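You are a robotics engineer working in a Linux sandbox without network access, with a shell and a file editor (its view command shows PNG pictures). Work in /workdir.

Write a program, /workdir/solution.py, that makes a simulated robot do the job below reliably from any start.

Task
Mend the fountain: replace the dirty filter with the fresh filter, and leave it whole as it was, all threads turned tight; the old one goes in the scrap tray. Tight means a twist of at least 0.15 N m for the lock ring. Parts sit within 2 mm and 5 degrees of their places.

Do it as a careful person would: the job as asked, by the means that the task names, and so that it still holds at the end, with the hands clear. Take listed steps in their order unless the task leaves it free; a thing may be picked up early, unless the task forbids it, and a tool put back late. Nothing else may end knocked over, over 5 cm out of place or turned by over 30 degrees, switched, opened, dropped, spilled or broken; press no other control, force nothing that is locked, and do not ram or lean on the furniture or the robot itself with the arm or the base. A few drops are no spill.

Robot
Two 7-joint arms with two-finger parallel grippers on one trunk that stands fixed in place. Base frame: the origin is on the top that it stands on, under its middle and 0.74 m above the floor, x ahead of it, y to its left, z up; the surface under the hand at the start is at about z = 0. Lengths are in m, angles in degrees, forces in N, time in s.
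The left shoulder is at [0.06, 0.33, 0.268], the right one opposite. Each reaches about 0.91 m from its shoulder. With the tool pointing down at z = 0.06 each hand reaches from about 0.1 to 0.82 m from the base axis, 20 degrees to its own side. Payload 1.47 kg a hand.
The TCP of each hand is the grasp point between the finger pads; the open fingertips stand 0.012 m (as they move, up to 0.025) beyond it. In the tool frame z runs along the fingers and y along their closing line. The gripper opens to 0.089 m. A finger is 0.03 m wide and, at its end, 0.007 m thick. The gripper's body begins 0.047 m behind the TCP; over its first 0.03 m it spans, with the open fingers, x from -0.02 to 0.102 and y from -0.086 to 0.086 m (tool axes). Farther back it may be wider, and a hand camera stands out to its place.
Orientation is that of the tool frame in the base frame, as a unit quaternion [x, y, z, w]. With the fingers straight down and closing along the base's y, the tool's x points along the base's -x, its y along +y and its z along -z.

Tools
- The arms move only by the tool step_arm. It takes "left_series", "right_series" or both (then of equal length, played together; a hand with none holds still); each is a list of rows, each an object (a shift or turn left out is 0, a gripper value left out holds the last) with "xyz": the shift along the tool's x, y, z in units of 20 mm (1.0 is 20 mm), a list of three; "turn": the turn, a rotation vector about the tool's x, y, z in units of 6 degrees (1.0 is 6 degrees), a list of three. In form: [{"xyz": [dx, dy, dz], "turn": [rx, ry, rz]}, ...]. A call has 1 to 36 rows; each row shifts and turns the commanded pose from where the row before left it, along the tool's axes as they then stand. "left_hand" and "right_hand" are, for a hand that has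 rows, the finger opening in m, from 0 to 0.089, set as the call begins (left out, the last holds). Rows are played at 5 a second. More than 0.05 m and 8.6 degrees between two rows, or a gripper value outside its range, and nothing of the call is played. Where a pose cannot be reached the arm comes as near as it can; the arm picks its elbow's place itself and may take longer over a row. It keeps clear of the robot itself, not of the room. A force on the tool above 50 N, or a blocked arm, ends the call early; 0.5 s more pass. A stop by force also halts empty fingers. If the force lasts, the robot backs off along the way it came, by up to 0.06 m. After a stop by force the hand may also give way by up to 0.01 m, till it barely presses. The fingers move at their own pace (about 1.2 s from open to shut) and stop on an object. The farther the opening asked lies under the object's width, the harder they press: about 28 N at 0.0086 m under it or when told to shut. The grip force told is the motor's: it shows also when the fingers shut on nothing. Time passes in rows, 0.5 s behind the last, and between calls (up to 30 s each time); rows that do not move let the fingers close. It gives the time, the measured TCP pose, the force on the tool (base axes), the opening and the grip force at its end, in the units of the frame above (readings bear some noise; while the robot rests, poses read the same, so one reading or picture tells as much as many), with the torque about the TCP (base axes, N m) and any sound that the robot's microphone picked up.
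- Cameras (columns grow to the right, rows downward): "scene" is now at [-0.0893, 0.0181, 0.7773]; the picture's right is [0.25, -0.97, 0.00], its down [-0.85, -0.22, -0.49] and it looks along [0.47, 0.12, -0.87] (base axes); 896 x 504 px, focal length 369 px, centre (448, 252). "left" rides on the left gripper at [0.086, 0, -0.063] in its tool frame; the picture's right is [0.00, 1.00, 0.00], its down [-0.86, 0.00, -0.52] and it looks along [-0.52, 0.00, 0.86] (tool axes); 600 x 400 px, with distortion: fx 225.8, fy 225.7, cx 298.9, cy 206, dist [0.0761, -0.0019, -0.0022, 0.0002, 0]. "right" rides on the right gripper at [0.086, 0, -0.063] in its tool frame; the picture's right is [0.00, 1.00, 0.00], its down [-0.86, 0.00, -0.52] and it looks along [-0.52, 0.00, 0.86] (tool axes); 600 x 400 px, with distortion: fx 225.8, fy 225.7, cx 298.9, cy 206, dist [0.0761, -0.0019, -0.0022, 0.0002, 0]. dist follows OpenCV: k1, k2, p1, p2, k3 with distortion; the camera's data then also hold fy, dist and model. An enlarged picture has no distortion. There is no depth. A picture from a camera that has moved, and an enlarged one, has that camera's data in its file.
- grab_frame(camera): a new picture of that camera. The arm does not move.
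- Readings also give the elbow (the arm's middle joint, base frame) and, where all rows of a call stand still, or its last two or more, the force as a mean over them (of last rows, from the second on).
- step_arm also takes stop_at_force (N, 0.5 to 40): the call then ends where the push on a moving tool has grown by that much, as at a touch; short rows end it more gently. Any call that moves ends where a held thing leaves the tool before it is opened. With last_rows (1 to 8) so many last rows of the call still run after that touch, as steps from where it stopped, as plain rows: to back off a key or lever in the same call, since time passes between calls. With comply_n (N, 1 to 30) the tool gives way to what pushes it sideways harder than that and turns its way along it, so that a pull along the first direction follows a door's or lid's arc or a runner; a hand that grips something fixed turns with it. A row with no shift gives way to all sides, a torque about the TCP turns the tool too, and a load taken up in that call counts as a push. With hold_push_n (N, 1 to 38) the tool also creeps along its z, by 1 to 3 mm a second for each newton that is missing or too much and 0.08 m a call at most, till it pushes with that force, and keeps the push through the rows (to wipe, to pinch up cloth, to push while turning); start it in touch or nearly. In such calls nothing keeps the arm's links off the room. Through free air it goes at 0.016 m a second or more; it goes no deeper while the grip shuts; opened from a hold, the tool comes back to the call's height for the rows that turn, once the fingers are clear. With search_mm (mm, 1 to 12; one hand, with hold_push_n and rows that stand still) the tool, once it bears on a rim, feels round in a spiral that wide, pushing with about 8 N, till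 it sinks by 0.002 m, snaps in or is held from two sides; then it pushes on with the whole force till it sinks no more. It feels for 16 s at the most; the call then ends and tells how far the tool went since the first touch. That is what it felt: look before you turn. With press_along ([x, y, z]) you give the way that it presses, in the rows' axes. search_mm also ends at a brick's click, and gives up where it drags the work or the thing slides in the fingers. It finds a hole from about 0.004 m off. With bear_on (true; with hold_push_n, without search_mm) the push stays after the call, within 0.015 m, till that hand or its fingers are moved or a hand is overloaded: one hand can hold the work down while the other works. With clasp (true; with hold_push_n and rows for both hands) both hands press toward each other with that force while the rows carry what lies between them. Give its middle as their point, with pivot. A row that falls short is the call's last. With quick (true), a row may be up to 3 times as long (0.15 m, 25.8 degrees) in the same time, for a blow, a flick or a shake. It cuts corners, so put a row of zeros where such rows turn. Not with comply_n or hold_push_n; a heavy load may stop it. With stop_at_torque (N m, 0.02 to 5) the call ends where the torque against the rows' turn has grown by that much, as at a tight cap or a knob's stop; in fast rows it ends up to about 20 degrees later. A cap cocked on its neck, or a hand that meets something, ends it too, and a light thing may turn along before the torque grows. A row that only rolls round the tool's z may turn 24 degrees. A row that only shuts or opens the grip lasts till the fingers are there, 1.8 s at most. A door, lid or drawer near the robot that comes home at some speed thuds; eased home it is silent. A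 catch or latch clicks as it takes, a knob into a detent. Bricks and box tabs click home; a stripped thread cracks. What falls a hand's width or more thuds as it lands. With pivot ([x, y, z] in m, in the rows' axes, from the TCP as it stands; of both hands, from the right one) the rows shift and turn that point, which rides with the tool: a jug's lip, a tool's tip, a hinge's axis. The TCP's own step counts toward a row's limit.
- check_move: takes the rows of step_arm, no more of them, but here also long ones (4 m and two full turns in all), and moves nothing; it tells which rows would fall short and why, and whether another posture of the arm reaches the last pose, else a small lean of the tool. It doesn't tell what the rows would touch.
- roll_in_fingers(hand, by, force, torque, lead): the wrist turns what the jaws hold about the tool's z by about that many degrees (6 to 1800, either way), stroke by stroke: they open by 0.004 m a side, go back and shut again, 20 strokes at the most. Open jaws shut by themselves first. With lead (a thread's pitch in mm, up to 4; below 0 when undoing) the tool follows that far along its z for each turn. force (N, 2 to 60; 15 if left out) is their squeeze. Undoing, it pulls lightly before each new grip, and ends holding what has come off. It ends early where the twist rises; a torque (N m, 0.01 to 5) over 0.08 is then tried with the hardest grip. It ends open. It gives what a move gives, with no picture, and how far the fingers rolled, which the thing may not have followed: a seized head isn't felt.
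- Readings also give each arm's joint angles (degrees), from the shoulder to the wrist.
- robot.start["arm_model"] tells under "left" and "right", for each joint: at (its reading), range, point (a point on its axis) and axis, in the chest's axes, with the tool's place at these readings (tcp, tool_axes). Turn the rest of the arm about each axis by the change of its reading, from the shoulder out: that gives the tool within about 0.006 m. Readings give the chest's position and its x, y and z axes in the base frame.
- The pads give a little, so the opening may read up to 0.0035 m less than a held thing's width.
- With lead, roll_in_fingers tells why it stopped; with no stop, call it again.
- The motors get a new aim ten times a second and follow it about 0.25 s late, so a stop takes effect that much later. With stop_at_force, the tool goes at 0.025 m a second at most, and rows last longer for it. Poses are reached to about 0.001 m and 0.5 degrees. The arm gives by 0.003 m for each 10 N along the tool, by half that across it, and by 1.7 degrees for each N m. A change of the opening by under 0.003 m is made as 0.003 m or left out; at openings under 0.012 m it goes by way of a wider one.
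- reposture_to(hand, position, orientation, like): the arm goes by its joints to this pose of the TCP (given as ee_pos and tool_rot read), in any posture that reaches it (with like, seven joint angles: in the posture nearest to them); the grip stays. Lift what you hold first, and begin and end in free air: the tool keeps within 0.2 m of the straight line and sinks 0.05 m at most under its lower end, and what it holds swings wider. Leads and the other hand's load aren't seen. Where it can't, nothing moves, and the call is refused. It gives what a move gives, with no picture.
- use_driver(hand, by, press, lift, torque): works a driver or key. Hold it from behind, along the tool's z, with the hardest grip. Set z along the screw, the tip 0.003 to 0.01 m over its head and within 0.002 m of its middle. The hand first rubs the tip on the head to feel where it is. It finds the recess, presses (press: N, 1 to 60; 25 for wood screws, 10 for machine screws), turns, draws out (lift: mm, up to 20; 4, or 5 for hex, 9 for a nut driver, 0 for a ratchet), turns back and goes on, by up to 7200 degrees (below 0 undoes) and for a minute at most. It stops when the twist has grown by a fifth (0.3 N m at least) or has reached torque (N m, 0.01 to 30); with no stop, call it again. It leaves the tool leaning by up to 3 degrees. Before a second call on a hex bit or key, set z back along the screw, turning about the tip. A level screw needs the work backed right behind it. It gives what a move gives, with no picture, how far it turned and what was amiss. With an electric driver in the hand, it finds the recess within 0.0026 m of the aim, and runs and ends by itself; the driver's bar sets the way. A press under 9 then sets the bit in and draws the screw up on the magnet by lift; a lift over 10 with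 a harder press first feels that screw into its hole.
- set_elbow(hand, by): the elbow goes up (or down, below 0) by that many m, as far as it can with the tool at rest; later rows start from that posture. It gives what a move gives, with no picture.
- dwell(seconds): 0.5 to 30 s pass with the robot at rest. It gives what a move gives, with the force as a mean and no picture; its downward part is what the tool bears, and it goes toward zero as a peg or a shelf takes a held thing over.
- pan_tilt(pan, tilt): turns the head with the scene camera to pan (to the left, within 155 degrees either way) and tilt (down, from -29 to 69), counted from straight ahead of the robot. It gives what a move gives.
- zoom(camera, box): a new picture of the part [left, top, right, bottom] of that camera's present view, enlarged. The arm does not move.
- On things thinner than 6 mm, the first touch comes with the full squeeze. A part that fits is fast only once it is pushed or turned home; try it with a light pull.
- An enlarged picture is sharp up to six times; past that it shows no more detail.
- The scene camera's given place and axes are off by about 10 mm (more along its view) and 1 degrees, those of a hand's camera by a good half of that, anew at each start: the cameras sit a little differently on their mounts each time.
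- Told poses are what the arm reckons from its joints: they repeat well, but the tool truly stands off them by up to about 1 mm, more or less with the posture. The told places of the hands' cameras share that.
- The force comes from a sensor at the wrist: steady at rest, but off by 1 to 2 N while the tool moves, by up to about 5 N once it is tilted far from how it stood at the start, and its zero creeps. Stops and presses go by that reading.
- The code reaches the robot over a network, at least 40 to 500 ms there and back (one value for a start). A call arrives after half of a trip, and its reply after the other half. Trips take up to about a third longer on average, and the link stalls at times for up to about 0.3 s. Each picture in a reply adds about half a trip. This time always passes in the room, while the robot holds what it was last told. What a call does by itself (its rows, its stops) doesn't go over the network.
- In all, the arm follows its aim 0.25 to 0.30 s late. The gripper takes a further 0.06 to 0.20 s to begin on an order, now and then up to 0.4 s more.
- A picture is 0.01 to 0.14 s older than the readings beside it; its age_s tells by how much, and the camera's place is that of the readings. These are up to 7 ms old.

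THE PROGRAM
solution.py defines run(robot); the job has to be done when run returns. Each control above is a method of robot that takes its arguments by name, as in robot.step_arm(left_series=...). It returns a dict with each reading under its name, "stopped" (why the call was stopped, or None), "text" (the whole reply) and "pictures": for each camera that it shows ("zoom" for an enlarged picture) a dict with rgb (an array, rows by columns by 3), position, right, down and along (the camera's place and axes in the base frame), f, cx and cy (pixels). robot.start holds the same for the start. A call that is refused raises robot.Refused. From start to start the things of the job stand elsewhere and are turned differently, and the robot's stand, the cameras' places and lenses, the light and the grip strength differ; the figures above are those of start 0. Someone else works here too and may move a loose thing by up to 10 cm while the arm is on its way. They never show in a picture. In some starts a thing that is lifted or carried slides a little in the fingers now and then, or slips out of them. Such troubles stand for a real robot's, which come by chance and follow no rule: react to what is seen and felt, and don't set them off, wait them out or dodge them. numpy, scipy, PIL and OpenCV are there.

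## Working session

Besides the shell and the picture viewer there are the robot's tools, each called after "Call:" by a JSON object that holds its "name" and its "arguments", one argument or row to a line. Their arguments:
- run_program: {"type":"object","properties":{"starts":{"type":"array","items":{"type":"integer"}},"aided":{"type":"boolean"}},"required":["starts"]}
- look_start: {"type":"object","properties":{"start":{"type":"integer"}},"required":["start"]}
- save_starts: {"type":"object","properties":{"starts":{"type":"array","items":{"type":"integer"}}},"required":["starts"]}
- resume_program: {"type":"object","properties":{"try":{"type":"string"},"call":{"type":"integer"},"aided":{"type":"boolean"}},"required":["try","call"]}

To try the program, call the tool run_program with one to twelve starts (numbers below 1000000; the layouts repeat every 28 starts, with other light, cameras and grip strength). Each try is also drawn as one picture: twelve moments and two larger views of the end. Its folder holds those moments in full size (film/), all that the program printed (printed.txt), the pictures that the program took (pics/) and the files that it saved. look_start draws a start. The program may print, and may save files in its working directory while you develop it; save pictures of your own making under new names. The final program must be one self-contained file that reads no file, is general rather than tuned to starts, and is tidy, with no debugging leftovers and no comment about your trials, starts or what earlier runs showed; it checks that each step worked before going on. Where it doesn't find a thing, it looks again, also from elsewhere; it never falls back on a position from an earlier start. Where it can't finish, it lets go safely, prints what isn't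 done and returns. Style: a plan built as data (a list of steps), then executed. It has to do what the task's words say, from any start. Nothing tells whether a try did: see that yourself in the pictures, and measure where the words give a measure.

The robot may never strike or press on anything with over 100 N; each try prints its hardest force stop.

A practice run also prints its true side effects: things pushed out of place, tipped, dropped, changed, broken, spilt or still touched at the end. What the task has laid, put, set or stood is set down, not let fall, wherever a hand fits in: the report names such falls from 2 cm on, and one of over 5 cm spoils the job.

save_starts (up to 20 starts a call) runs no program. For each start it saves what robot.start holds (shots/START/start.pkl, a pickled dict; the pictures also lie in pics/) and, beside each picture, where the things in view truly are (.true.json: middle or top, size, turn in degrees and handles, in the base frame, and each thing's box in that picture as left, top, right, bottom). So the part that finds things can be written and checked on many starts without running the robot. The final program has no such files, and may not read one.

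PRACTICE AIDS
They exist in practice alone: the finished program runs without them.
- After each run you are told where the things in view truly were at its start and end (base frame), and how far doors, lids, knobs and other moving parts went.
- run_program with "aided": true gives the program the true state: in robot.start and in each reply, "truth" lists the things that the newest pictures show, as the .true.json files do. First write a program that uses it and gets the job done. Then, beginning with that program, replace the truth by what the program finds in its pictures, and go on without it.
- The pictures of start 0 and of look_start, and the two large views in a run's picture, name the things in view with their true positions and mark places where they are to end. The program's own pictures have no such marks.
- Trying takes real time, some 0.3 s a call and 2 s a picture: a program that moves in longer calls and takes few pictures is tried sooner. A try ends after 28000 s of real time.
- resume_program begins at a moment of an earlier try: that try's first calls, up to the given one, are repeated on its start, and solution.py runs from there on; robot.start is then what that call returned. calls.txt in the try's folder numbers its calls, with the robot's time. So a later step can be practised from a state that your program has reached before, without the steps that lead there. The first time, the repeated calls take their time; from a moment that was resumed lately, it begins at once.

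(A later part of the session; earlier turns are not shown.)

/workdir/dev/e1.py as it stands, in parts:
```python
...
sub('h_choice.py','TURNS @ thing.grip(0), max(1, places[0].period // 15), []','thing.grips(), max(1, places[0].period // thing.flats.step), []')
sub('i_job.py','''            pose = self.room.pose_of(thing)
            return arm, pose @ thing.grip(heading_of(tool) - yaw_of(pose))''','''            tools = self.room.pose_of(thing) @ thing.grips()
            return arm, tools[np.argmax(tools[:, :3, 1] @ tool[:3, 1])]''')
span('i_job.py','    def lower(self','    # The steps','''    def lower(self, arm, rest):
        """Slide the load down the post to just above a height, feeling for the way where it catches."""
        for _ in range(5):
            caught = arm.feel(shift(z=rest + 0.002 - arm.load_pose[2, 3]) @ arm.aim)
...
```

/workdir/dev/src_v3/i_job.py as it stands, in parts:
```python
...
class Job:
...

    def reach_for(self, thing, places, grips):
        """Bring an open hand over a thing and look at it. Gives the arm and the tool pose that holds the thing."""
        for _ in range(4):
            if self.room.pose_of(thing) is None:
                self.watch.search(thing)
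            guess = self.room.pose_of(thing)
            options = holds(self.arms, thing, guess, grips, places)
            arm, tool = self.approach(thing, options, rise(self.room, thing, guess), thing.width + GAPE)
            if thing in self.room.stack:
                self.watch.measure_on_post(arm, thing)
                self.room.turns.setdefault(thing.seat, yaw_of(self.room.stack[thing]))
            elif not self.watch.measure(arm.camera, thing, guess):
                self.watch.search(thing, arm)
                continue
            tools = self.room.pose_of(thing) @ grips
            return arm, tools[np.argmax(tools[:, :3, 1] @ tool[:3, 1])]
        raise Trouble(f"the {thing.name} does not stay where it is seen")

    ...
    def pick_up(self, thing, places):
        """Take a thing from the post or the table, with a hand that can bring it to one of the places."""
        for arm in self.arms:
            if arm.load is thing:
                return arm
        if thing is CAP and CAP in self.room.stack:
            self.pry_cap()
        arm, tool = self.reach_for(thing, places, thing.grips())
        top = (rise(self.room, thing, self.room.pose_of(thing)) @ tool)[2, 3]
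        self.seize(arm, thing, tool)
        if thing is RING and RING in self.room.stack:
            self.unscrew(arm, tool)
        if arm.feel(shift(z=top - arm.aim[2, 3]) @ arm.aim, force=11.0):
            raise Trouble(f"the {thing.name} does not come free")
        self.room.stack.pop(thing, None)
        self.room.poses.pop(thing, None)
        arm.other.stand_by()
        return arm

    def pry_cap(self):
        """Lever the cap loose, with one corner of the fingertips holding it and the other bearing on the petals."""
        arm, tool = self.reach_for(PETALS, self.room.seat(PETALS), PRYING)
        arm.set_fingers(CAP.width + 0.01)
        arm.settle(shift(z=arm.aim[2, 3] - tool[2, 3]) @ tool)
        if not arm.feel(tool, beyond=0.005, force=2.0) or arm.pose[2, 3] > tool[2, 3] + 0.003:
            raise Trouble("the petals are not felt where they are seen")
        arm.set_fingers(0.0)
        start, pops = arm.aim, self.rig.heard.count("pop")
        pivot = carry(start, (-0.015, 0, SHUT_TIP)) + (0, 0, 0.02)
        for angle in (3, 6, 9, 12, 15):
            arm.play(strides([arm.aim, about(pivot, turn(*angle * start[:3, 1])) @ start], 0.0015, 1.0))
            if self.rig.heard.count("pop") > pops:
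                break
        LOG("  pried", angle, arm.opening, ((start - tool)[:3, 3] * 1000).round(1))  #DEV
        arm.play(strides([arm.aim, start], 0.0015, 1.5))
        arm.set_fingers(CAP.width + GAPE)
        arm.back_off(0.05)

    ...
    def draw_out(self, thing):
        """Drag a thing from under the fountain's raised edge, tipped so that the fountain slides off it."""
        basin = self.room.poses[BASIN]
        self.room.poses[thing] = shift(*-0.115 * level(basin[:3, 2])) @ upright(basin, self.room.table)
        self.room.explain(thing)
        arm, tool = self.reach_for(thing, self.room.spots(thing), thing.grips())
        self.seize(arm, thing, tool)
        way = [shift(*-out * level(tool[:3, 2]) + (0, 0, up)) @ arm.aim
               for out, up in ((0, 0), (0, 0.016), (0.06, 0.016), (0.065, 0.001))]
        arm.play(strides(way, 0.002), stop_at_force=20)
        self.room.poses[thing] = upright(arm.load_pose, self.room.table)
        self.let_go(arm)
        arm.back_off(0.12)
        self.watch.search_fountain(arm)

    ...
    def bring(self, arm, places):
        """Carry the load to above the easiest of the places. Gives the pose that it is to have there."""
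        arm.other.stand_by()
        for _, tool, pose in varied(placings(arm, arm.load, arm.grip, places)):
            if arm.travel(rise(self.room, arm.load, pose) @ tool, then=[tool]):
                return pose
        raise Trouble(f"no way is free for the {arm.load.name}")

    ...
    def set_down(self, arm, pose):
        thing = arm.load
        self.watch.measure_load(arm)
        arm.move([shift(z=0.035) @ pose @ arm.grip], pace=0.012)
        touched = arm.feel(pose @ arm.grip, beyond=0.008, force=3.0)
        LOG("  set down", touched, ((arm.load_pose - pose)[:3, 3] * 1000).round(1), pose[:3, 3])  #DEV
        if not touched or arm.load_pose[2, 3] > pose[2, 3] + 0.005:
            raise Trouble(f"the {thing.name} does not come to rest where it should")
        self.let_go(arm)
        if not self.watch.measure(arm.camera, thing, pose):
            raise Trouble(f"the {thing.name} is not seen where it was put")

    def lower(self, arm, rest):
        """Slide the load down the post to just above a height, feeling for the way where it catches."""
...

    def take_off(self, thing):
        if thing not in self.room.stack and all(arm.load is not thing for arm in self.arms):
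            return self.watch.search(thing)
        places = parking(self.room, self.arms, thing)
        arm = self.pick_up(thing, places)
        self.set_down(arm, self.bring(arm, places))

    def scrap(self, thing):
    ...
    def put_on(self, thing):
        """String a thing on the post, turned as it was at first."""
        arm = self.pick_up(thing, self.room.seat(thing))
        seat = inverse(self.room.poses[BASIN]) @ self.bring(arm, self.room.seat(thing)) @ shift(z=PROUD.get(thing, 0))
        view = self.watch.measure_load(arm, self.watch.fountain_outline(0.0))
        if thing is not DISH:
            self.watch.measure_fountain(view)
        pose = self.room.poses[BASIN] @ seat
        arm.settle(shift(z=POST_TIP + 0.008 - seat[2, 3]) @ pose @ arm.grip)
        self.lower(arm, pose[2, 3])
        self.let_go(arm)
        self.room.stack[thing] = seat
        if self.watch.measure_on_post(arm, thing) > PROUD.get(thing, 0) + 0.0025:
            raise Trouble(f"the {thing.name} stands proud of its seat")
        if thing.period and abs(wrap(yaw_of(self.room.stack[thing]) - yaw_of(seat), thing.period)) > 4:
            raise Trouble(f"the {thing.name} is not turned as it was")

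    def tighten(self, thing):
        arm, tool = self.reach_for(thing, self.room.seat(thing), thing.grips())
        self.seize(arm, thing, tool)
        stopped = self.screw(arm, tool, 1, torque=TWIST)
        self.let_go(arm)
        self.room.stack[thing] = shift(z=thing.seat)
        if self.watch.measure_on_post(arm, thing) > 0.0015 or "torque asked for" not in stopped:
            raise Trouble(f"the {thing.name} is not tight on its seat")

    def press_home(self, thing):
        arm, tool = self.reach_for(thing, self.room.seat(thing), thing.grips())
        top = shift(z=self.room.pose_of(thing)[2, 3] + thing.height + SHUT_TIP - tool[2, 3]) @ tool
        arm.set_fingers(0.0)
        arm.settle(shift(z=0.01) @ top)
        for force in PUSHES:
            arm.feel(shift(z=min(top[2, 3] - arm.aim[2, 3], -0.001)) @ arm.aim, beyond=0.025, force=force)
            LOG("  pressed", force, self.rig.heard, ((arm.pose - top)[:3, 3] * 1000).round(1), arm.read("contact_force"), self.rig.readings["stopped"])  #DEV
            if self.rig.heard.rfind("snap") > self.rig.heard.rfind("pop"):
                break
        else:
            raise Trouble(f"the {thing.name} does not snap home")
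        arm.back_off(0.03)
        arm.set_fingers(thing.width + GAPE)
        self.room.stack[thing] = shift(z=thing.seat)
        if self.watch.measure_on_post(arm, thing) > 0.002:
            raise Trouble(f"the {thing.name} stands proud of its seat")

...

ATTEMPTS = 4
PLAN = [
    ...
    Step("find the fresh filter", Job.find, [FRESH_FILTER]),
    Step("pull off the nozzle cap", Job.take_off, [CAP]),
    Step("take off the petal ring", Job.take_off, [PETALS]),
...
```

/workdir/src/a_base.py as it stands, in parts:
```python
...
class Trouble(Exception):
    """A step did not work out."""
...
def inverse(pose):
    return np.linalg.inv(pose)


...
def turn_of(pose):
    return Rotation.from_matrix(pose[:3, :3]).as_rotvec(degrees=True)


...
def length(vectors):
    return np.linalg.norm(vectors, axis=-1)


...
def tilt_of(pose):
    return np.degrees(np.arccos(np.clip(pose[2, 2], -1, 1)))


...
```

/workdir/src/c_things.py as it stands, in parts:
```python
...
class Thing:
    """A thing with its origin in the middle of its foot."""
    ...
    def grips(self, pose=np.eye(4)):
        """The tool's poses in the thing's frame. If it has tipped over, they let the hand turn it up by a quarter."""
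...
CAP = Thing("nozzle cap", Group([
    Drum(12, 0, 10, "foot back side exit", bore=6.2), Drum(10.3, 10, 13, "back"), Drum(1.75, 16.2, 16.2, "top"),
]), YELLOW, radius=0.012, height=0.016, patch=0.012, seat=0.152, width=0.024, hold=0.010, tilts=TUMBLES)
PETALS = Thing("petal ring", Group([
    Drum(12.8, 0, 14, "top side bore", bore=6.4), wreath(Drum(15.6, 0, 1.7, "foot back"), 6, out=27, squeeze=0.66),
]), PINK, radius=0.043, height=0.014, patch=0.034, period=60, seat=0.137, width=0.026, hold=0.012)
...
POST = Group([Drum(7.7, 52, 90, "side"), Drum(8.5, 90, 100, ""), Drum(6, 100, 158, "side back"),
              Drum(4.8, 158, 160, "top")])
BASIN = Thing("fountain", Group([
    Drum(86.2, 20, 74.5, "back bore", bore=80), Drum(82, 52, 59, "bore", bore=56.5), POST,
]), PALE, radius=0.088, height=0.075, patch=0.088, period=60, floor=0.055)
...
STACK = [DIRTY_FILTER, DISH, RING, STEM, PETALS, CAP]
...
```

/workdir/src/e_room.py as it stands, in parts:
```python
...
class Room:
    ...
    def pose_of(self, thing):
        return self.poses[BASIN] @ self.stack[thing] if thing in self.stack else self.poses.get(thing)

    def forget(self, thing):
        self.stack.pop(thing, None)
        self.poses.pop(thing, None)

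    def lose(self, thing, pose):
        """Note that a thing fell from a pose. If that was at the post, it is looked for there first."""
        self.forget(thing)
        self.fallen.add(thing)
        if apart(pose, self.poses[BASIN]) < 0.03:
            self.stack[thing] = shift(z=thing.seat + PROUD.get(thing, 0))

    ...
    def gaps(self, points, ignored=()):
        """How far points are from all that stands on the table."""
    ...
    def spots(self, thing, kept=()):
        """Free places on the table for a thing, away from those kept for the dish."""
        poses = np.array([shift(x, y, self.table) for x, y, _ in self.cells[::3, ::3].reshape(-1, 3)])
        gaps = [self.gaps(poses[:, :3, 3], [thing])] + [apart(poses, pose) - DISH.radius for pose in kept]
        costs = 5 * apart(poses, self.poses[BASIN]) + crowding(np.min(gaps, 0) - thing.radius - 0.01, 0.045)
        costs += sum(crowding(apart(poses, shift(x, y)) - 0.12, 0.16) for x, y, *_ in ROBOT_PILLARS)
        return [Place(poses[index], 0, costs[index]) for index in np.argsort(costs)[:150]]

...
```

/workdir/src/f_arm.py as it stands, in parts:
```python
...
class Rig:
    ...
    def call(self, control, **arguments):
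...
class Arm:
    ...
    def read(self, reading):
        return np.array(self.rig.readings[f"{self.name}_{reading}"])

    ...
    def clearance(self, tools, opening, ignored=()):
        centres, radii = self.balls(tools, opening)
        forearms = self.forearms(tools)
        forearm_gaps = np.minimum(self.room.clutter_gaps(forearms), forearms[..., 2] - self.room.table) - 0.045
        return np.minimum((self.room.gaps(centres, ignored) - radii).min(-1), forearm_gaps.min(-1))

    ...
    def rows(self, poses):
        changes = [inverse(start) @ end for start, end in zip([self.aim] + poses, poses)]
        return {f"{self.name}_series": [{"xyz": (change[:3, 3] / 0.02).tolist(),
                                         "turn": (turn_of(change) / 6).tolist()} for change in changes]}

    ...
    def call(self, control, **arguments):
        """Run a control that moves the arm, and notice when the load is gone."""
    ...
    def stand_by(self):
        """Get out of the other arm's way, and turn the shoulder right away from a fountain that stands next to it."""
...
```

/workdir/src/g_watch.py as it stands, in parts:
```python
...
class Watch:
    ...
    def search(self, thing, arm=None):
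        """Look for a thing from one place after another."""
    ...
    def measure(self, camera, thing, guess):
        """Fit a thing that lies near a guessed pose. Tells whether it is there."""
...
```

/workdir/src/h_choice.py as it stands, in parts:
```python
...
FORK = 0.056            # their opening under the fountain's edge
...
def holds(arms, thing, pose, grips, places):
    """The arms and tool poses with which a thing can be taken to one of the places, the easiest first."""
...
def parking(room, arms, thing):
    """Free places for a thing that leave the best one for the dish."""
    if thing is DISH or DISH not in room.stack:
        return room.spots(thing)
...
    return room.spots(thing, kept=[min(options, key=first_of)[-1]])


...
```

```bash
cd /workdir && cat src/f_arm.py src/h_choice.py
```

```text
# ---------------------------------------------------------------- the arms

WIDE_OPEN = 0.089
SHUT_TIP = 0.025
WRIST = 0.247           # behind the TCP
WRIST_OFFSET = 0.076    # of the forearm's end from the tool's axis
UPPER_ARM = 0.298
FOREARM = 0.351


class Rig:
    """The robot with its newest readings and all that it has heard."""

    def __init__(self, robot):
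        self.robot, self.readings, self.heard = robot, dict(robot.start), ""

    def call(self, control, **arguments):
        try:
            reply = getattr(self.robot, control)(**arguments)
        except self.robot.Refused as refusal:
            raise Trouble(f"the robot refused {control}: {refusal}") from refusal
        self.readings.update(reply)
        self.heard += str(reply.get("heard") or "")
        return reply


class Arm:
    def __init__(self, rig, room, name, side):
        self.rig, self.room, self.name, self.side = rig, room, name, side
        self.shoulder = SHOULDER * (1, side, 1)
        self.aim = self.pose
        self.camera = Camera(rig, name, self)
        self.load = None        # the thing in the fingers
        self.grip = None        # the tool's pose in that thing's frame
        self.way_back = []
        self.other = None

    def read(self, reading):
        return np.array(self.rig.readings[f"{self.name}_{reading}"])

    @property
    def pose(self):
        pose = shift(*self.read("ee_pos"))
        pose[:3, :3] = Rotation.from_quat(self.read("tool_rot")).as_matrix()
        return pose

    @property
    def opening(self):
        return float(self.read("width"))

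    @property
    def load_pose(self):
        return self.pose @ inverse(self.grip)

    def wrists(self, tools):
        return tools[..., :3, 3] - WRIST * tools[..., :3, 2] - self.shoulder

    def winds(self, tools):
        """About how far the last joint is turned."""
        return wrap(heading_of(tools) - bearing(self.wrists(tools)) - 180)

    def strain(self, tools):
        """A cost that grows as the arm gets stretched, folded, wound up or close to the other arm's base."""
        wrists = self.wrists(tools)
        out = length(wrists[..., :2])
        stretch = (np.hypot(out - WRIST_OFFSET, wrists[..., 2]) - 0.39) / 0.25
        wind = np.abs(self.winds(tools)) / 165
        nearest = np.min([apart(tools @ shift(*point), shift(*self.other.shoulder))
                          for point in ((0, 0, 0), (0, 0, -WRIST), (0.09, 0, -0.07))], 0)
        cost = 2 * stretch ** 6 + 2 * wind ** 6 + 0.2 * wind ** 2 + crowding(nearest - 0.13, 0.13)
        return np.where((stretch < 1) & (wind < 1) & (out > 0.14), cost, np.inf)

    def balls(self, tools, opening):
        """The centres and radii of balls that make up the hand and its load."""
        half = opening / 2
        balls = [(0, 0, -0.115, 0.05), (0, 0, -0.18, 0.055), (0, 0, -WRIST, 0.06),
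                 (0.05, 0, -0.085, 0.03), (0.092, 0, -0.075, 0.028)]
        for side in (1, -1):
            balls += [(0, side * half, 0.012, 0.016), (0, side * (half + 0.012), -0.02, 0.02),
                      (0, side * (half + 0.02), -0.06, 0.026)]
        if self.load:
            balls += [(*point, 0.006) for point in carry(inverse(self.grip), self.load.shape.faces * (1, 1, 0))]
        balls = np.array(balls)
        return np.einsum("...ij,nj->...ni", tools[..., :3, :3], balls[:, :3]) + tools[..., None, :3, 3], balls[:, 3]

    def forearms(self, tools):
        """Points along the forearm, with the elbow up."""
        wrists, axes = self.wrists(tools), tools[..., :3, 2]
        ends = wrists - WRIST_OFFSET * unit(np.cross(axes, np.cross(level(wrists), axes)))
        span = length(ends)[..., None]
        along = ((UPPER_ARM ** 2 - FOREARM ** 2 + span ** 2) / (2 * span)).clip(-UPPER_ARM, UPPER_ARM)
        upward = unit(np.cross(ends, np.cross((0, 0, 1), ends)))
        elbows = along * unit(ends) + np.sqrt(UPPER_ARM ** 2 - along ** 2) * upward
        return self.shoulder + np.linspace(elbows, ends, 6, axis=-2)

    def clearance(self, tools, opening, ignored=()):
        centres, radii = self.balls(tools, opening)
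        forearms = self.forearms(tools)
        forearm_gaps = np.minimum(self.room.clutter_gaps(forearms), forearms[..., 2] - self.room.table) - 0.045
        return np.minimum((self.room.gaps(centres, ignored) - radii).min(-1), forearm_gaps.min(-1))

    def room_from_other(self, tools, opening, other_tool):
        centres, radii = self.balls(tools, opening)
        other_centres, other_radii = self.other.balls(other_tool, self.other.opening)
        return (length(centres[..., None, :] - other_centres) - radii[:, None] - other_radii).min((-1, -2))

    def arc(self, goal, height, out, long_way):
        """A way round the shoulder, above a height and within a distance, that keeps the last joint in its range."""
        def polar(tool, wind):
            place = tool[:3, 3] - self.shoulder
            swing = bearing(place) + wrap(bearing(self.wrists(tool)) - bearing(place))
            heading = swing + 180 + wind + wrap(self.winds(tool) - wind)
            lean = turn_of(turn(z=-heading) @ tool @ turn(y=180))
            return np.array([length(place[:2]), bearing(place), tool[2, 3], heading, *lean])

        first, last = polar(self.aim, self.side * self.read("joint angles")[6]), polar(goal, 0.0)
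        if (abs(last[1] - first[1]) > 180) != long_way:
            last[[1, 3]] -= 360 * np.sign(last[1] - first[1])
        count = int(max(abs(last[1] - first[1]) / 20, abs(last[3] - first[3]) / 45)) + 2
        return [shift(*self.shoulder[:2]) @ shift(*around(min(radius, out), angle, max(z, height)))
                @ turn(z=heading) @ turn(*lean) @ turn(y=180)
                for radius, angle, z, heading, *lean in np.linspace(first, last, count)] + [goal]

    def routes(self, goal, opening):
        """Free ways to a pose: the best that swings wide, that draws the hand in, and that goes the long way round."""
        for out, long_way in ((0.9, False), (0.36, False), (0.36, True)):
            routes = []
            for height in (0.0, 0.13, 0.17, 0.21, 0.25, 0.30, 0.35):
                route = self.arc(goal, height, out, long_way)
                tools = np.array([self.aim] + strides([self.aim] + route, 0.015))
                gaps = np.minimum(self.clearance(tools, opening), self.room_from_other(tools, opening, self.other.pose))
                allowance = max(0.0, 0.02 - min(gaps[0], gaps[-1]))
                routes.append((height + crowding(gaps.min() + allowance, 0.03), route))
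            cost, route = min(routes, key=first_of)
            if cost < np.inf:
                yield route

    def rows(self, poses):
        changes = [inverse(start) @ end for start, end in zip([self.aim] + poses, poses)]
        return {f"{self.name}_series": [{"xyz": (change[:3, 3] / 0.02).tolist(),
                                         "turn": (turn_of(change) / 6).tolist()} for change in changes]}

    def can_follow(self, poses):
        text = self.rig.call("check_move", **self.rows(poses))["text"]
        if "every row is in reach" not in text: LOG("  check", self.name, poses[-1][:3, 3], round(heading_of(poses[-1])), len(poses), text[:260])  #DEV
        return "every row is in reach" in text

    def call(self, control, **arguments):
        """Run a control that moves the arm, and notice when the load is gone."""
        reply = self.rig.call(control, **arguments)
        self.aim = self.pose
        if self.load and self.opening < self.load.width - 0.006:
            lost, self.load = self.load, None
            self.room.lose(lost, self.load_pose)
            raise Trouble(f"the {lost.name} slipped out of the fingers")
        return reply

    def play(self, path, opening=None, **options):
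        """Follow a path of short strides. Tells whether a touch stopped it."""
        if opening is not None:
            options[f"{self.name}_hand"] = opening
        for first in range(0, len(path), 36):
            part = path[first:first + 36]
            reply = self.call("step_arm", **self.rows(part), **options)
            if reply["stopped"] or "out of reach" in reply["text"]:
                return True
            if "hold_push_n" not in options:
                self.aim = part[-1]
        return False

    def move(self, poses, opening=None, pace=0.028):
        """Go through poses in free air."""
        if self.play(strides([self.aim] + poses, pace), opening) or length((self.pose - self.aim)[:3, 3]) > 0.012:
            self.aim = self.pose
            raise Trouble(f"the {self.name} arm did not get through")
        off = inverse(self.aim) @ self.pose
        self.aim = nudged(self.aim, [*500 * off[:3, 3], *turn_of(off) / 2])

    def travel(self, goal, opening=None, then=()):
        """Go to a pose by a free way, if one leads there and on through further poses. Tells whether it did."""
        if opening is None and np.allclose(self.aim, goal, atol=0.01):
            return True
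        for route in self.routes(goal, self.opening if opening is None else opening):
            if self.can_follow(route + list(then)):
                self.way_back = route[::-1] + [self.aim]
                for first in range(0, len(route), 4):
                    self.move(route[first:first + 4], opening)
                    self.raise_elbow()
                return True
        return False

    def raise_elbow(self):
        if self.read("elbow")[2] < self.forearms(self.pose)[0, 2] - 0.025:
            self.call("set_elbow", hand=self.name, by=0.2)

    def settle(self, goal):
        """Go to a nearby pose as exactly as the arm can."""
        for _ in range(3):
            self.move([goal], pace=0.008)
            if apart(self.pose, goal) < 0.0007:
                return

    def feel(self, goal, beyond=0.0, force=4.0):
        """Go straight to a pose, slowly at the end, and so much farther. Tells whether it touched something."""
        way = (goal - self.aim)[:3, 3]
        near, end = shift(*-min(0.004, length(way)) * unit(way)) @ goal, shift(*beyond * unit(way)) @ goal
        return self.play(strides([self.aim, near], 0.005, 2.0) + strides([near, end], 0.0012), stop_at_force=force)

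    def set_fingers(self, opening):
        self.play([self.aim], opening)

    def back_off(self, rise):
        """Go straight up, also where leaving a touch ends the first call."""
        goal = shift(z=rise) @ self.aim
        if self.play(strides([self.aim, goal], 0.006)):
            self.move([goal], pace=0.006)
        self.aim = self.pose

    def lookout(self, angle, out=0.36):
        """A pose high beside the shoulder from which the camera looks down on the table."""
        return shift(*self.shoulder + around(out, self.side * angle, 0.13)) @ pointing(self.side * angle + 180, -25)

    def stand_by(self):
        """Get out of the other arm's way, and turn the shoulder right away from a fountain that stands next to it."""
        cramped = BASIN in self.room.poses and apart(self.room.poses[BASIN], shift(*self.shoulder)) < 0.185
        goal = self.lookout(130, 0.55) if cramped else self.lookout(55, 0.48)
        while not self.travel(goal):
            if not self.way_back or not self.can_follow(self.way_back[:3]):
                raise Trouble(f"the {self.name} arm finds no way to the side")
            self.move(self.way_back[:3])
            del self.way_back[:3]


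# ---------------------------------------------------------------- choosing how to hold and where to put

GAPE = 0.022            # how much wider than a thing the fingers open
FORK = 0.056            # their opening under the fountain's edge
WHEELED = 0.13          # how far the fountain has to go to come clear of a filter
# In the petal ring's frame: the fingertips astride the cap, with their low corner between two petals.
PRYING = turns(60) @ turn(z=30) @ shift(0.017, 0, 0.002) @ pointing(0, -45) @ shift(0.015, 0, -SHUT_TIP)


def varied(options, count=10):
    """The cheapest of the options (cost, arm, tool pose, ...), leaving out those much like a cheaper one."""
    chosen = []
    for cost, arm, tool, *rest in sorted(options, key=first_of):
        if cost == np.inf or len(chosen) == count:
            break
        if not any(arm is other and apart(tool, like) < 0.05 and length((tool - like)[:3, 1]) < 0.4
                   for other, like, *_ in chosen):
            chosen.append((arm, tool, *rest))
    return chosen


def rise(room, thing, pose):
    """The lift that takes a thing clear of where it is."""
    if BASIN in room.under(pose):
        return shift(z=room.table + POST_TIP + 0.025 - pose[2, 3])
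    return shift(z=0.045 + 0.7 * thing.radius)


def effort(arm, thing, pose, tools):
    """The costs of tool poses at which the hand has a thing at about a pose."""
    hovers, opening = rise(arm.room, thing, pose) @ tools, thing.width + GAPE
    ignored = [thing] + arm.room.under(pose)
    gaps = np.minimum(arm.clearance(tools, opening, ignored), arm.clearance(hovers, opening, ignored))
    return np.maximum(arm.strain(tools), arm.strain(hovers)) + crowding(gaps, 0.04)


def placings(arm, thing, grip, places):
    """The ways to put down a thing, as cost, arm, tool pose and thing's pose; on its side if held from below."""
    landing = thing.lying(turn(*-90 * grip[:3, 1])) if grip[2, 2] > 0 else np.eye(4)
    for place in places:
        poses = place.pose @ turns(place.period or 15) @ landing
        yield from zip(place.cost + effort(arm, thing, place.pose, poses @ grip), repeat(arm), poses @ grip, poses)


def holds(arms, thing, pose, grips, places):
    """The arms and tool poses with which a thing can be taken to one of the places, the easiest first."""
    kinds, options = max(1, len(grips) * places[0].period // 360), []
    for arm in arms:
        ends = [min(map(first_of, placings(arm, thing, grip, places))) for grip in grips[:kinds]]
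        costs = effort(arm, thing, pose, pose @ grips) + np.resize(ends, len(grips))
        options += zip(costs + 2 * apart(arm.aim, pose), repeat(arm), pose @ grips)
    LOG("  holds", thing.name, [(arm.name[0], round(float(cost), 1), round(heading_of(grip))) for cost, arm, grip in sorted(options, key=first_of)[:1]], sum(o[0] < np.inf for o in options))  #DEV
    return varied(options)


def parking(room, arms, thing):
    """Free places for a thing that leave the best one for the dish."""
    if thing is DISH or DISH not in room.stack:
        return room.spots(thing)
    options = chain.from_iterable(placings(arm, DISH, DISH.grips()[0], room.spots(DISH)) for arm in arms)
    return room.spots(thing, kept=[min(options, key=first_of)[-1]])


def wheelings(room, arms):
    """The arms and tool poses with the fingertips before the raised edge of the fountain, the easiest first."""
    basin, options = room.poses[BASIN], []
    for arm, angle in product(arms, range(-15, 16, 5)):
        start = shift(*basin[:2, 3], room.table) @ turn(z=bearing(basin[:3, 2]) + angle)
        places = np.array([start, shift(*(WHEELED + 0.03) * level(basin[:3, 2])) @ start])
        tools = places @ shift(-0.1, 0, 0.027) @ pointing(0, 30) @ shift(0.015, 0, -0.022)
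        gap = min(*arm.clearance(tools, FORK, [BASIN, *STACK]), *room.gaps(places[:, :3, 3], [BASIN, *STACK]) - 0.06)
        options.append((arm.strain(tools).max() + crowding(gap, 0.04) + (angle / 10) ** 2, arm, tools[0]))
    LOG("  wheelings", [round(float(o[0]), 1) for o in options])  #DEV
    return varied(options)
```

```bash
cd /workdir && cat src/g_watch.py dev/proxy.py; cat dev/x.py dev/exp.sh dev/show.sh
```

```text
# ---------------------------------------------------------------- finding and measuring

# Shares of a shape's edges that have to match.
SURE = 0.55
LIKELY = 0.42
PERHAPS = 0.3


def outline(pose, radius, *heights):
    return carry(pose, np.concatenate([circle(radius, z)[0] for z in heights]))


class Watch:
    """Keeps the room up to date from what the three cameras see."""

    def __init__(self, rig, room, arms):
        self.room, self.arms, self.head = room, arms, Camera(rig, "scene")
        self.overviews, self.sightings = [], []

    def look_round(self, first=None, angles=(50, 0, -50, -25, 25, 75, 110)):
        """Wide views of the table: from the first arm where it is, from the head, and from both hands."""
        if first:
            yield first.camera.wide()
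        for arm in self.arms:
            arm.stand_by()
        yield self.head.wide()
        for arm in self.arms:
            for angle in angles:
                if arm.travel(arm.lookout(angle), None if arm.load else WIDE_OPEN):
                    yield arm.camera.wide()
            arm.stand_by()

    def survey(self):
        self.overviews = []
        for wide in self.look_round(angles=(100, 50, 0, -50)):
            self.overviews.append(wide)
            self.room.carve(wide)
            if not self.sightings and (view := self.spot_fountain(wide)):
                self.sight(view)
        self.room.trim()
        if not self.sightings:
            raise Trouble("the fountain is not to be seen")

    def search_fountain(self, arm=None):
        if not any(map(self.spot_fountain, self.look_round(arm))):
            raise Trouble("the fountain is not to be seen")

    def spot_fountain(self, wide):
        """Find the fountain by its flower or its brim, however it is tilted. Gives the close view of it."""
        mark = FLOWER if CAP in self.room.stack else BRIM
        tilts = [turn(*around(tilt, angle)) for tilt, count in ((0, 1), (5, 6), (10, 12), (14, 18))
                 for angle in range(0, 360, 360 // count)]
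        for spot in islice(wide.patches(mark, self.room.table + mark.seat), 3):
            view = wide.camera.close_up(outline(shift(*spot[:2], self.room.table), 0.11, 0.07, 0.14)).past_load()
            top = view.fit(mark.shape, spins(mark, shift(*spot)), spread(0.024), LYING)[1]
            offsets = np.vstack([spread(0.006, 0.003) + depth * unit(view.eye - spot) for depth in (-0.015, 0, 0.015)])
            if self.fit_fountain(view, top @ tilts @ shift(z=-mark.seat), offsets):
                return view
        return None

    def fit_fountain(self, view, guesses, offsets):
        quality, pose = view.fit(self.room.fountain(set(self.room.stack) - {STEM}), guesses, offsets, FREE, 0.003)
        LOG("  sight", view.camera.name, round(quality, 2), pose[:3, 3], round(tilt_of(pose), 1)); CMP(BASIN, pose)  #DEV
        if quality > SURE:
            self.room.poses[BASIN] = pose
            self.room.explain(BASIN)
        return quality > SURE

    def sight(self, view):
        """Work out from this view of the fountain and all earlier ones where it and the cameras truly are."""
        pose = self.room.poses[BASIN]
        self.sightings.append((view, inverse(view.pose) @ pose))
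        cameras = [self.head] + [arm.camera for arm in self.arms]
        marks = np.vstack([around(0.07, np.arange(0, 360, 90), 0.08), around(0.03, np.arange(0, 360, 120), 0.15)])

        def misfit(changes):
            errors = dict(zip(cameras, changes[6:].reshape(3, 6)))
            rays = [unit(carry(inverse(nudged(view.told, errors[view.camera])) @ nudged(pose, changes[:6]), marks))
                    - unit(carry(seen, marks)) for view, seen in self.sightings]
            return np.concatenate([np.ravel(rays) / 0.002, changes[6:] / np.tile([7, 7, 12, 0.6, 0.6, 0.6], 3)])

        changes = least_squares(misfit, np.zeros(24)).x.reshape(4, 6)
        for camera, change in zip(cameras, changes[1:]):
            camera.error = nudged(np.eye(4), change)
        self.room.poses[BASIN] = nudged(pose, changes[0])
        self.changes = changes  #DEV

    def calibrate(self):
        """Look at the fountain with each hand from sides that differ as much as can be."""
        for arm in self.arms:
            arm.other.stand_by()
            middle = shift(*carry(self.room.poses[BASIN], (0, 0, 0.11)))
            tools = np.array([middle @ pointing(heading, lean) @ shift(z=-0.14)
                              for heading in range(0, 360, 20) for lean in (-25, 0, 25)])
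            costs = arm.strain(tools) + crowding(arm.clearance(tools, WIDE_OPEN), 0.03)
            novelty, count = np.full(len(tools), 2.0), 0
            while count < 4 and costs.min() < np.inf:
                best = np.argmax(novelty - costs)
                costs[best] = np.inf
                if arm.travel(tools[best], WIDE_OPEN):
                    view = arm.camera.close_up(self.fountain_outline(0.02))
                    self.room.carve(view)
                    offsets = np.vstack([spread(0.03, 0.003) + (0, 0, z) for z in np.linspace(-0.024, 0.024, 7)])
                    if self.fit_fountain(view, [self.room.poses[BASIN]], offsets):
                        self.sight(view)
                        count += 1
                    changes = (tools - tools[best])[:, :3, :3]
                    novelty = np.minimum(novelty, length(changes[:, :, 1]) + 2 * length(changes[:, 2]))
        if len(self.sightings) < 4:
            raise Trouble("the fountain could not be seen from enough sides")
        self.room.table = outline(self.room.poses[BASIN], BASIN_FOOT, 0.0)[:, 2].min()
        LOG("  calibrated", self.changes[1:].round(2), "table", self.room.table); CMP(BASIN, self.room.poses[BASIN])  #DEV

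    def fountain_outline(self, margin):
        pose = self.room.poses[BASIN]
        return np.vstack([outline(pose, BASIN.radius + margin, 0.08), outline(pose, 0.02 + margin, 0.17)])

    def past_fountain(self, view):
        return view.past_load().behind(Group([BASIN.shape, self.room.fountain()]), self.room.poses[BASIN])

    def fit_lying(self, view, thing, spot, reach, step):
        """The best fit of a thing that lies near a spot, in any way that it may have fallen."""
        floor, offsets = self.room.floor(thing, spot), spread(reach, step)
        fits = [view.fit(thing.shape, spins(thing, floor), offsets, LYING, step)]
        for tilt in thing.tilts if thing in self.room.fallen else []:
            pose = view.fit(thing.shape, floor @ turns(15) @ thing.lying(turn(x=tilt)), offsets, FALLEN, step)[1]
            fits.append(view.fit(thing.shape, spins(thing, pose), spread(0), FALLEN))
        if len(fits) > 1: LOG("    tumbles", [(round(q, 2), round(tilt_of(p))) for q, p in fits])  #DEV
        return max([fit for fit in fits if view.has_colour(thing, fit[1])], key=first_of, default=(0.0, floor))

    def spot(self, view, thing):
        """The fits of a thing lying anywhere on the table or on the fountain in a view, the best first."""
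        view, room = self.past_fountain(view), self.room
        spots = list(islice(view.patches(thing, room.table + thing.height / 2), 4))
        if thing in room.fallen:
            top = room.floor(thing, room.poses[BASIN][:3, 3])
            spots += islice((spot for spot in view.patches(thing, top[2, 3] + thing.height / 2)
                             if apart(shift(*spot), top) < BASIN.radius), 2)
        return sorted((self.fit_lying(view, thing, spot, 0.02, 0.003) for spot in spots), key=first_of, reverse=True)

    def find(self, thing):
        fits = [fit for view in self.overviews for fit in self.spot(view, thing)]
        quality, pose = max(fits, key=first_of, default=(0.0, None))
        LOG("  find", thing.name, round(quality, 2))  #DEV
        if quality < SURE:
            self.search(thing)
        else:
            self.room.poses[thing] = pose
            self.room.explain(thing)
        CMP(thing, self.room.poses[thing])  #DEV

    def search(self, thing, arm=None):
        """Look for a thing from one place after another."""
        self.room.forget(thing)
        for wide in self.look_round(arm):
            for quality, pose in self.spot(wide, thing)[:2]:
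                LOG("  search", thing.name, wide.camera.name, round(quality, 2))  #DEV
                if quality > PERHAPS and self.measure(wide.camera, thing, pose):
                    return self.room.explain(thing)
        raise Trouble(f"the {thing.name} is not to be seen")

    def measure(self, camera, thing, guess):
        """Fit a thing that lies near a guessed pose. Tells whether it is there."""
        spot, half = thing.middle(guess), thing.height / 2
        view = self.past_fountain(camera.close_up(outline(shift(*spot), max(thing.radius + 0.02, 0.06), -half, half)))
        quality, pose = self.fit_lying(view, thing, spot, 0.016, 0.002)
        if 0 < quality < SURE:
            quality, pose = view.refine(thing.shape, pose, FREE)
        LOG("  measure", thing.name, round(quality, 2), round(tilt_of(pose))); CMP(thing, pose)  #DEV
        if quality > SURE:
            self.room.poses[thing] = pose if tilt_of(pose) > 5 else upright(pose, self.room.floor(thing, spot)[2, 3])
        return quality > SURE

    def measure_fountain(self, view):
        """Fit the fountain as a whole, and then without the discs, which may sit off its axis."""
        basin = self.room.poses[BASIN]
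        quality, pose = view.fit(self.room.fountain(), spins(BASIN, basin), spread(0.016), LYING)
        LOG("  fountain", round(quality, 2)); CMP(BASIN, pose)  #DEV
        if quality < LIKELY:
            self.search_fountain(view.camera.arm)
            raise Trouble("the fountain is not where it was")
        pose = pose @ turn(z=yaw_of(basin) - yaw_of(pose))
        pose = view.refine(self.room.fountain([RING, STEM, PETALS, CAP]), pose, CENTRED, widths=(0.0005, 0.0003))[1]
        self.room.poses[BASIN] = shift(*carry(pose, (0, 0, 0.12))) @ turn(z=yaw_of(basin)) @ shift(z=-0.12)
        CMP(BASIN, self.room.poses[BASIN])  #DEV

    def measure_on_post(self, arm, thing):
        """See where the fountain stands, and how its top part sits on it. Gives its height above its seat."""
        view = arm.camera.close_up(self.fountain_outline(0.005))
        self.measure_fountain(view)
        basin = self.room.poses[BASIN]
        view = view.behind(self.room.fountain(set(self.room.stack) - {thing}), basin)
        quality, pose = view.fit(thing.shape, spins(thing, self.room.pose_of(thing)), spread(0.002), STRUNG)
        LOG("  on post", thing.name, round(quality, 2), view.has_colour(thing, pose), ((inverse(basin) @ pose)[:3, 3] * 1000 - (0, 0, thing.seat * 1000)).round(1), round(tilt_of(pose), 1)); CMP(thing, pose)  #DEV
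        if quality < LIKELY or not view.has_colour(thing, pose):
            self.room.forget(thing)
            self.room.fallen.add(thing)
            raise Trouble(f"the {thing.name} is not on the post")
        self.room.fallen.discard(thing)
        self.room.stack[thing] = shift(z=self.room.stack[thing][2, 3]) @ turn(z=yaw_of(pose) - yaw_of(basin))
        return pose[2, 3] - basin[2, 3] - thing.seat

    def measure_load(self, arm, also=np.zeros((0, 3))):
        """See how the thing sits in the fingers. Gives the view past it."""
        thing, guess = arm.load, arm.load_pose
        view = arm.camera.close_up(np.vstack([outline(guess, max(thing.radius + 0.02, 0.06), 0.0, thing.height), also]))
        pads = carry(guess, (0, 0, thing.hold))
        guesses = [about(pads, turn(*angle * arm.pose[:3, 1])) @ guess for angle in range(-24, 25, 8)]
        slid = view.fit(thing.shape, guesses, spread(0.012, axes=arm.pose[:3, ::2].T), SLID)
        held = view.refine(thing.shape, guess, HELD, widths=(0.001, 0.0005, 0.0003))
        quality, pose = held if held[0] > slid[0] - 0.08 else slid
        LOG("  load", arm.name, thing.name, round(slid[0], 2), round(held[0], 2), ((inverse(arm.pose) @ (pose - guess))[:3, 3] * 1000).round(1), turn_of(inverse(arm.pose) @ pose @ inverse(guess) @ arm.pose).round(1)); CMP(thing, pose)  #DEV
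        if quality > LIKELY:
            arm.grip = inverse(pose) @ arm.pose
        return view.past_load()


# ======== development wrapper (not part of the final program) ========
import pickle as _pk, traceback as _tb, time as _time
_log = open('log.txt', 'w')
def LOG(*a):
    _log.write(' '.join(str(np.round(x, 4).tolist()) if isinstance(x, (np.ndarray, float)) else str(x) for x in a) + '\n'); _log.flush()
class _Proxy:
    def __init__(s, robot):
        s._r = robot; s.Refused = robot.Refused; s.start = robot.start; s.rec = []; s.state = {}; s.n = 0; s.truth = {}; s.real = {}; s.snaps = {}
        s._note('start', {}, robot.start)
    def _note(s, name, kw, r):
        if 'time' in r: s.state = {k: v for k, v in r.items() if k.startswith(('left_', 'right_', 'time'))}
        for t in r.get('truth') or []: s.truth[t['name']] = dict(t, n=s.n)
        pics = {c: {k: v for k, v in p.items() if k != 'rgb'} for c, p in r['pictures'].items()}
        extra = {k: v for k, v in r.items() if not (k.startswith(('left_', 'right_', 'chest', 'head', 'stopped ')) or k in ('text', 'time', 'truth', 'pictures', 'arm_model') or 'joints allow' in k) and v}
        s.rec.append(dict(n=s.n, name=name, kw={k: (len(v) if 'series' in k else v) for k, v in kw.items()}, state=s.state, truth=r.get('truth'), pics=pics, extra=extra, text=r.get('text')))
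        if r.get('heard'): LOG('  HEARD', r['heard'], f'[{s.n}]')
        if r.get('stopped') and name == 'step_arm' and 'stop_at_force' not in kw: LOG('  STOPPED', f'[{s.n}]', r['stopped'])
    def __getattr__(s, name):
        def call(**kw):
            t0 = _time.time(); s.n += 1
            try: r = getattr(s._r, name)(**kw)
            except s.Refused as e:
                LOG('REFUSED', name, e); raise
            k = s.real.setdefault(name, [0, 0]); k[0] += 1; k[1] = round(k[1] + _time.time() - t0, 1)
            s._note(name, kw, r); return r
        return call
_run = run
def run(robot):
    global PROXY
    PROXY = _Proxy(robot); t0 = _time.time()
    try: _run(PROXY)
    except Exception: LOG(_tb.format_exc()); raise
    finally:
        LOG('real', round(_time.time() - t0), 'cpu', round(_time.process_time()), PROXY.real)
        _pk.dump(PROXY.rec, open('rec.pkl', 'wb')); _pk.dump(PROXY.snaps, open('snaps.pkl', 'wb'))
def SNAP(job):
    r = job.room; cams = [job.watch.head] + [a.camera for a in job.arms]
    return dict(table=r.table, poses={t.name: p for t, p in r.poses.items()}, stack={t.name: p for t, p in r.stack.items()}, turns=dict(r.turns),
                heights=(r.heights / LAYER).round().astype(np.uint8), cams=[(c.lens, c.size, c.mount, c.error) for c in cams], heard=job.rig.heard)
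def STEP(job, index):
    LOG(f"[{PROXY.n}] t={job.rig.readings['time']}", index, PLAN[index].title)
    PROXY.snaps[index] = (PROXY.n, SNAP(job))
def CMP(thing, pose):
    t = PROXY.truth.get({'fountain': 'fountain basin'}.get(thing.name, thing.name))
    if t is None or pose is None: return LOG('      vs truth', f'[{PROXY.n}]')
    c = carry(pose, (0, 0, 0.08 if thing is BASIN else thing.height / 2))
    LOG('      vs truth', '' if t['n'] == PROXY.n else '(old)', ((c - t['centre']) * 1000).round(1), round(float(wrap(yaw_of(pose) - t['yaw'], thing.period))) if thing.period else '', 'tilt', t['tilt'], f'[{PROXY.n}]')
def RESTORE(robot, run, index):
    """A job as it stood at the beginning of a step of an earlier try."""
    s = _pk.loads(_SNAPS)[index][1]; things = {t.name: t for t in STACK + [FRESH_FILTER, BASIN, TRAY]}
    fake = dict(f=1, cx=0, cy=0, rgb=np.zeros((2, 2, 3)), right=[1, 0, 0], down=[0, 1, 0], along=[0, 0, 1], position=[0, 0, 0])
    robot.start = dict(robot.start, pictures={n: fake for n in ('scene', 'left', 'right')})
    if 'left_ee_pos' not in robot.start: robot.start = dict(robot.dwell(seconds=0.5), pictures=robot.start['pictures'])
    job = Job(robot); r = job.room
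    r.table, r.turns, r.heights = s['table'], s['turns'], s['heights'] * LAYER
    r.poses = {things[k]: v for k, v in s['poses'].items()}; r.stack = {things[k]: v for k, v in s['stack'].items()}
    for c, v in zip([job.watch.head] + [a.camera for a in job.arms], s['cams']): c.lens, c.size, c.mount, c.error = v
    job.rig.heard = s['heard']
    return job
def TRUTH(job, cam, *names):
    r = job.rig.call('grab_frame', camera=cam)
    LOG('   truth', *[f"{t['name']} {np.round(np.array(t['centre']) * 1000).tolist()} y{t['yaw']} t{t['tilt']};" for t in r['truth'] if any(n in t['name'] for n in names) and 'centre' in t])
def STATE(arm, tag=''):
    LOG(tag, 'p', (arm.pose[:3, 3] * 1000).round(1), 'F', arm.read('contact_force'), 'T', arm.read('ft_torque'), 'w', round(arm.opening * 1000, 1), str(arm.rig.readings.get('stopped') or '')[:90])
SEED = 1
def _run(robot):
    job = RESTORE(robot, None, 10); room = job.room; rng = np.random.default_rng(SEED)
    for thing in (CAP, RING, STEM, PETALS, FRESH_FILTER):
        pose = room.poses[thing]
        arm = job.pick_up(thing, [Place(pose)])
        lean = rng.uniform(10, 50) if thing.radius < 0.0425 else rng.uniform(10, 30)
        top = shift(z=0.2 - arm.aim[2, 3]) @ arm.aim
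        arm.move([top, top @ turn(y=lean)]); arm.load = None
        arm.set_fingers(0.06); arm.move([top])
        TRUTH(job, arm.name, thing.name); t = PROXY.truth[thing.name]; LOG('was', pose[:3, 3], lean)
        P = shift(*t['centre'][:2], room.table)
        job.watch.head.close_up(outline(P, 0.06, 0, thing.height))
        if arm.travel(P @ shift(z=0.085) @ pointing(heading_of(top))): arm.camera.close_up(outline(P, 0.06, 0, thing.height))
        room.poses[thing] = P
#!/bin/bash
# dev/exp.sh RUN file.py : builds solution.py with an experiment that defines _run(robot); RESTORE uses RUN's snapshots
cd /workdir
cat src/*.py dev/proxy.py > solution.py
python3 - "$1" >> solution.py <<'P'
import sys,zlib,base64
print('import zlib as _z, base64 as _b\n_SNAPS = _z.decompress(_b.b64decode(%r))'%base64.b64encode(zlib.compress(open(sys.argv[1]+'/snaps.pkl','rb').read())))
P
cat "$2" >> solution.py; python3 -m py_compile solution.py
python3 dev/lint.py solution.py
#!/bin/bash
# compact log: joins truth lines
for d in "$@"; do echo "=== $d"; python3 - "$d" <<'PY'
import sys,re
t=open(sys.argv[1]+'/log.txt').read()
t=re.sub(r'\n\s+vs truth\s*',' || ',t).replace(' tilt 0 ',' ').replace(', ',',').replace('hand would fall short','')
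t=re.sub(r'(left|right) : row [\d,]+ ','',t)
print('\n'.join(l[:190] for l in t.split('\n')))
PY
done
```

```bash
cd /workdir && cat dev/ed.py && python3 - <<'P'
import sys; sys.path.insert(0,'dev')
def sub(f,a,b):
    s=open(f).read(); assert s.count(a)==1,(s.count(a),a); open(f,'w').write(s.replace(a,b))
J='src/i_job.py'
sub(J,'''    def reach_for(self, thing, places, grips):
        """Bring an open hand over a thing and look at it. Gives the arm and the tool pose that holds the thing."""
        for _ in range(4):
''','''    def reach_for(self, thing, places, grips=Thing.grips):
        """Bring an open hand over a thing and look at it. Gives the arm and the tool pose that holds the thing."""
        for _ in range(4):
''')
sub(J,"options = holds(self.arms, thing, guess, grips, places)","options = holds(self.arms, thing, guess, grips(thing, guess), places)")
sub(J,'''            tools = self.room.pose_of(thing) @ grips
            return arm, tools[np.argmax(tools[:, :3, 1] @ tool[:3, 1])]
''','''            pose = self.room.pose_of(thing)
            angle, nearest = min(((length(turn_of(inverse(tool) @ option)), option)
                                  for option in pose @ grips(thing, pose)), key=first_of)
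            if angle < 25:
                return arm, nearest
''')
sub(J,'''        if thing is CAP and CAP in self.room.stack:
            self.pry_cap()
        arm, tool = self.reach_for(thing, places, thing.grips())
''','''        if thing is CAP and CAP in self.room.stack and not self.rig.heard_after("pop", "snap"):
            self.pry_cap()
        arm, tool = self.reach_for(thing, places)
''')
sub(J,'''        self.room.stack.pop(thing, None)
        self.room.poses.pop(thing, None)
        arm.other.stand_by()
''','''        self.room.forget(thing)
        arm.other.stand_by()
''')
sub(J,"self.room.seat(PETALS), PRYING)","self.room.seat(PETALS), lambda *_: PRYING)")
sub(J,"self.reach_for(thing, self.room.spots(thing), thing.grips())","self.reach_for(thing, self.room.spots(thing))")
sub(J,'''        if not self.watch.measure(arm.camera, thing, pose):
            raise Trouble(f"the {thing.name} is not seen where it was put")
''','''        if not self.watch.measure(arm.camera, thing, pose):
            self.room.lose(thing, pose)
            raise Trouble(f"the {thing.name} is not seen where it was put")
''')
sub(J,'''    def take_off(self, thing):
        if thing not in self.room.stack and all(arm.load is not thing for arm in self.arms):
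            return self.watch.search(thing)
        places = parking(self.room, self.arms, thing)
        arm = self.pick_up(thing, places)
        self.set_down(arm, self.bring(arm, places))
''','''    def park(self, thing):
        """Stand a thing upright on a free place. One that has tipped over comes up a quarter turn at a time."""
        for _ in range(4):
            places = parking(self.room, self.arms, thing)
            arm = self.pick_up(thing, places)
            self.set_down(arm, self.bring(arm, places))
            if tilt_of(self.room.poses[thing]) < 45:
                return self.room.fallen.discard(thing)
        raise Trouble(f"the {thing.name} does not come upright")
''')
sub(J,'''        arm = self.pick_up(thing, self.room.seat(thing))
        seat =''','''        if thing in self.room.fallen and thing not in self.room.stack:
            self.park(thing)
        arm = self.pick_up(thing, self.room.seat(thing))
        seat =''')
sub(J,'''    def tighten(self, thing):
        arm, tool = self.reach_for(thing, self.room.seat(thing), thing.grips())
''','''    def tighten(self, thing):
        if thing not in self.room.stack:
            self.put_on(thing)
        arm, tool = self.reach_for(thing, self.room.seat(thing))
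''')
sub(J,'''    def press_home(self, thing):
        arm, tool = self.reach_for(thing, self.room.seat(thing), thing.grips())
''','''    def press_home(self, thing):
        if thing not in self.room.stack:
            self.put_on(thing)
        arm, tool = self.reach_for(thing, self.room.seat(thing))
''')
sub(J,'''if self.rig.heard.rfind("snap") > self.rig.heard.rfind("pop"):''','''if self.rig.heard_after("snap", "pop"):''')
s=open(J).read().replace('Job.take_off','Job.park').replace('ATTEMPTS = 4','ATTEMPTS = 5'); open(J,'w').write(s)
F='src/f_arm.py'
sub(F,'''        self.heard += str(reply.get("heard") or "")
        return reply
''','''        self.heard += str(reply.get("heard") or "")
        return reply

    def heard_after(self, later, earlier):
        return self.heard.rfind(later) > self.heard.rfind(earlier)
''')
sub(F,'''        text = self.rig.call("check_move", **self.rows(poses))["text"]
        if "every''','''        text = ""
        with suppress(Trouble):
            text = self.rig.call("check_move", **self.rows(poses))["text"]
        if "every''')
H='src/h_choice.py'
sub(H,"    basin, options = room.poses[BASIN], []\n","    basin, fountain, options = room.poses[BASIN], [BASIN, POST, *STACK], []\n")
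sub(H,"arm.clearance(tools, FORK, [BASIN, *STACK]), *room.gaps(places[:, :3, 3], [BASIN, *STACK])","arm.clearance(tools, FORK, fountain), *room.gaps(places[:, :3, 3], fountain)")
P
./build.sh dev; grep -h "on post" runs/03[3-5]*/log.txt | awk '{print $3,$4,$5,$6}' | sort | awk '{k=$1" "$2; if(!(k in n)) m[k]=$3; n[k]++} END{for(k in n) print k, m[k], n[k]}'; ls runs | tail -20
```

```text
def sub(f,a,b,n=1):
    p='/workdir/src/'+f; s=open(p).read()
    assert s.count(a)>=1,('missing',f,a[:60])
    assert n!=1 or s.count(a)==1,('many',f,a[:60])
    open(p,'w').write(s.replace(a,b))
def span(f,a,b,new):
    p='/workdir/src/'+f; s=open(p).read(); i=s.index(a); j=s.index(b,i+1) if b else len(s)
    open(p,'w').write(s[:i]+new+s[j:])
NO MEMBER other floor 637
NO MEMBER other floor 638
1616 solution.py
flower stem 0.71 23
lock ring 0.48 46
drinking dish 0.82 23
dirty filter 0.79 12
nozzle cap 0.82 45
fresh filter 0.69 11
petal ring 0.69 35
032_start10
032_start13
032_start21
032_start4
033_start3
033_start32
033_start38
033_start41
035_start10
035_start14
035_start15
035_start16
035_start17
035_start18
035_start19
035_start22
035_start32
035_start38
036_start10
037_start15
```

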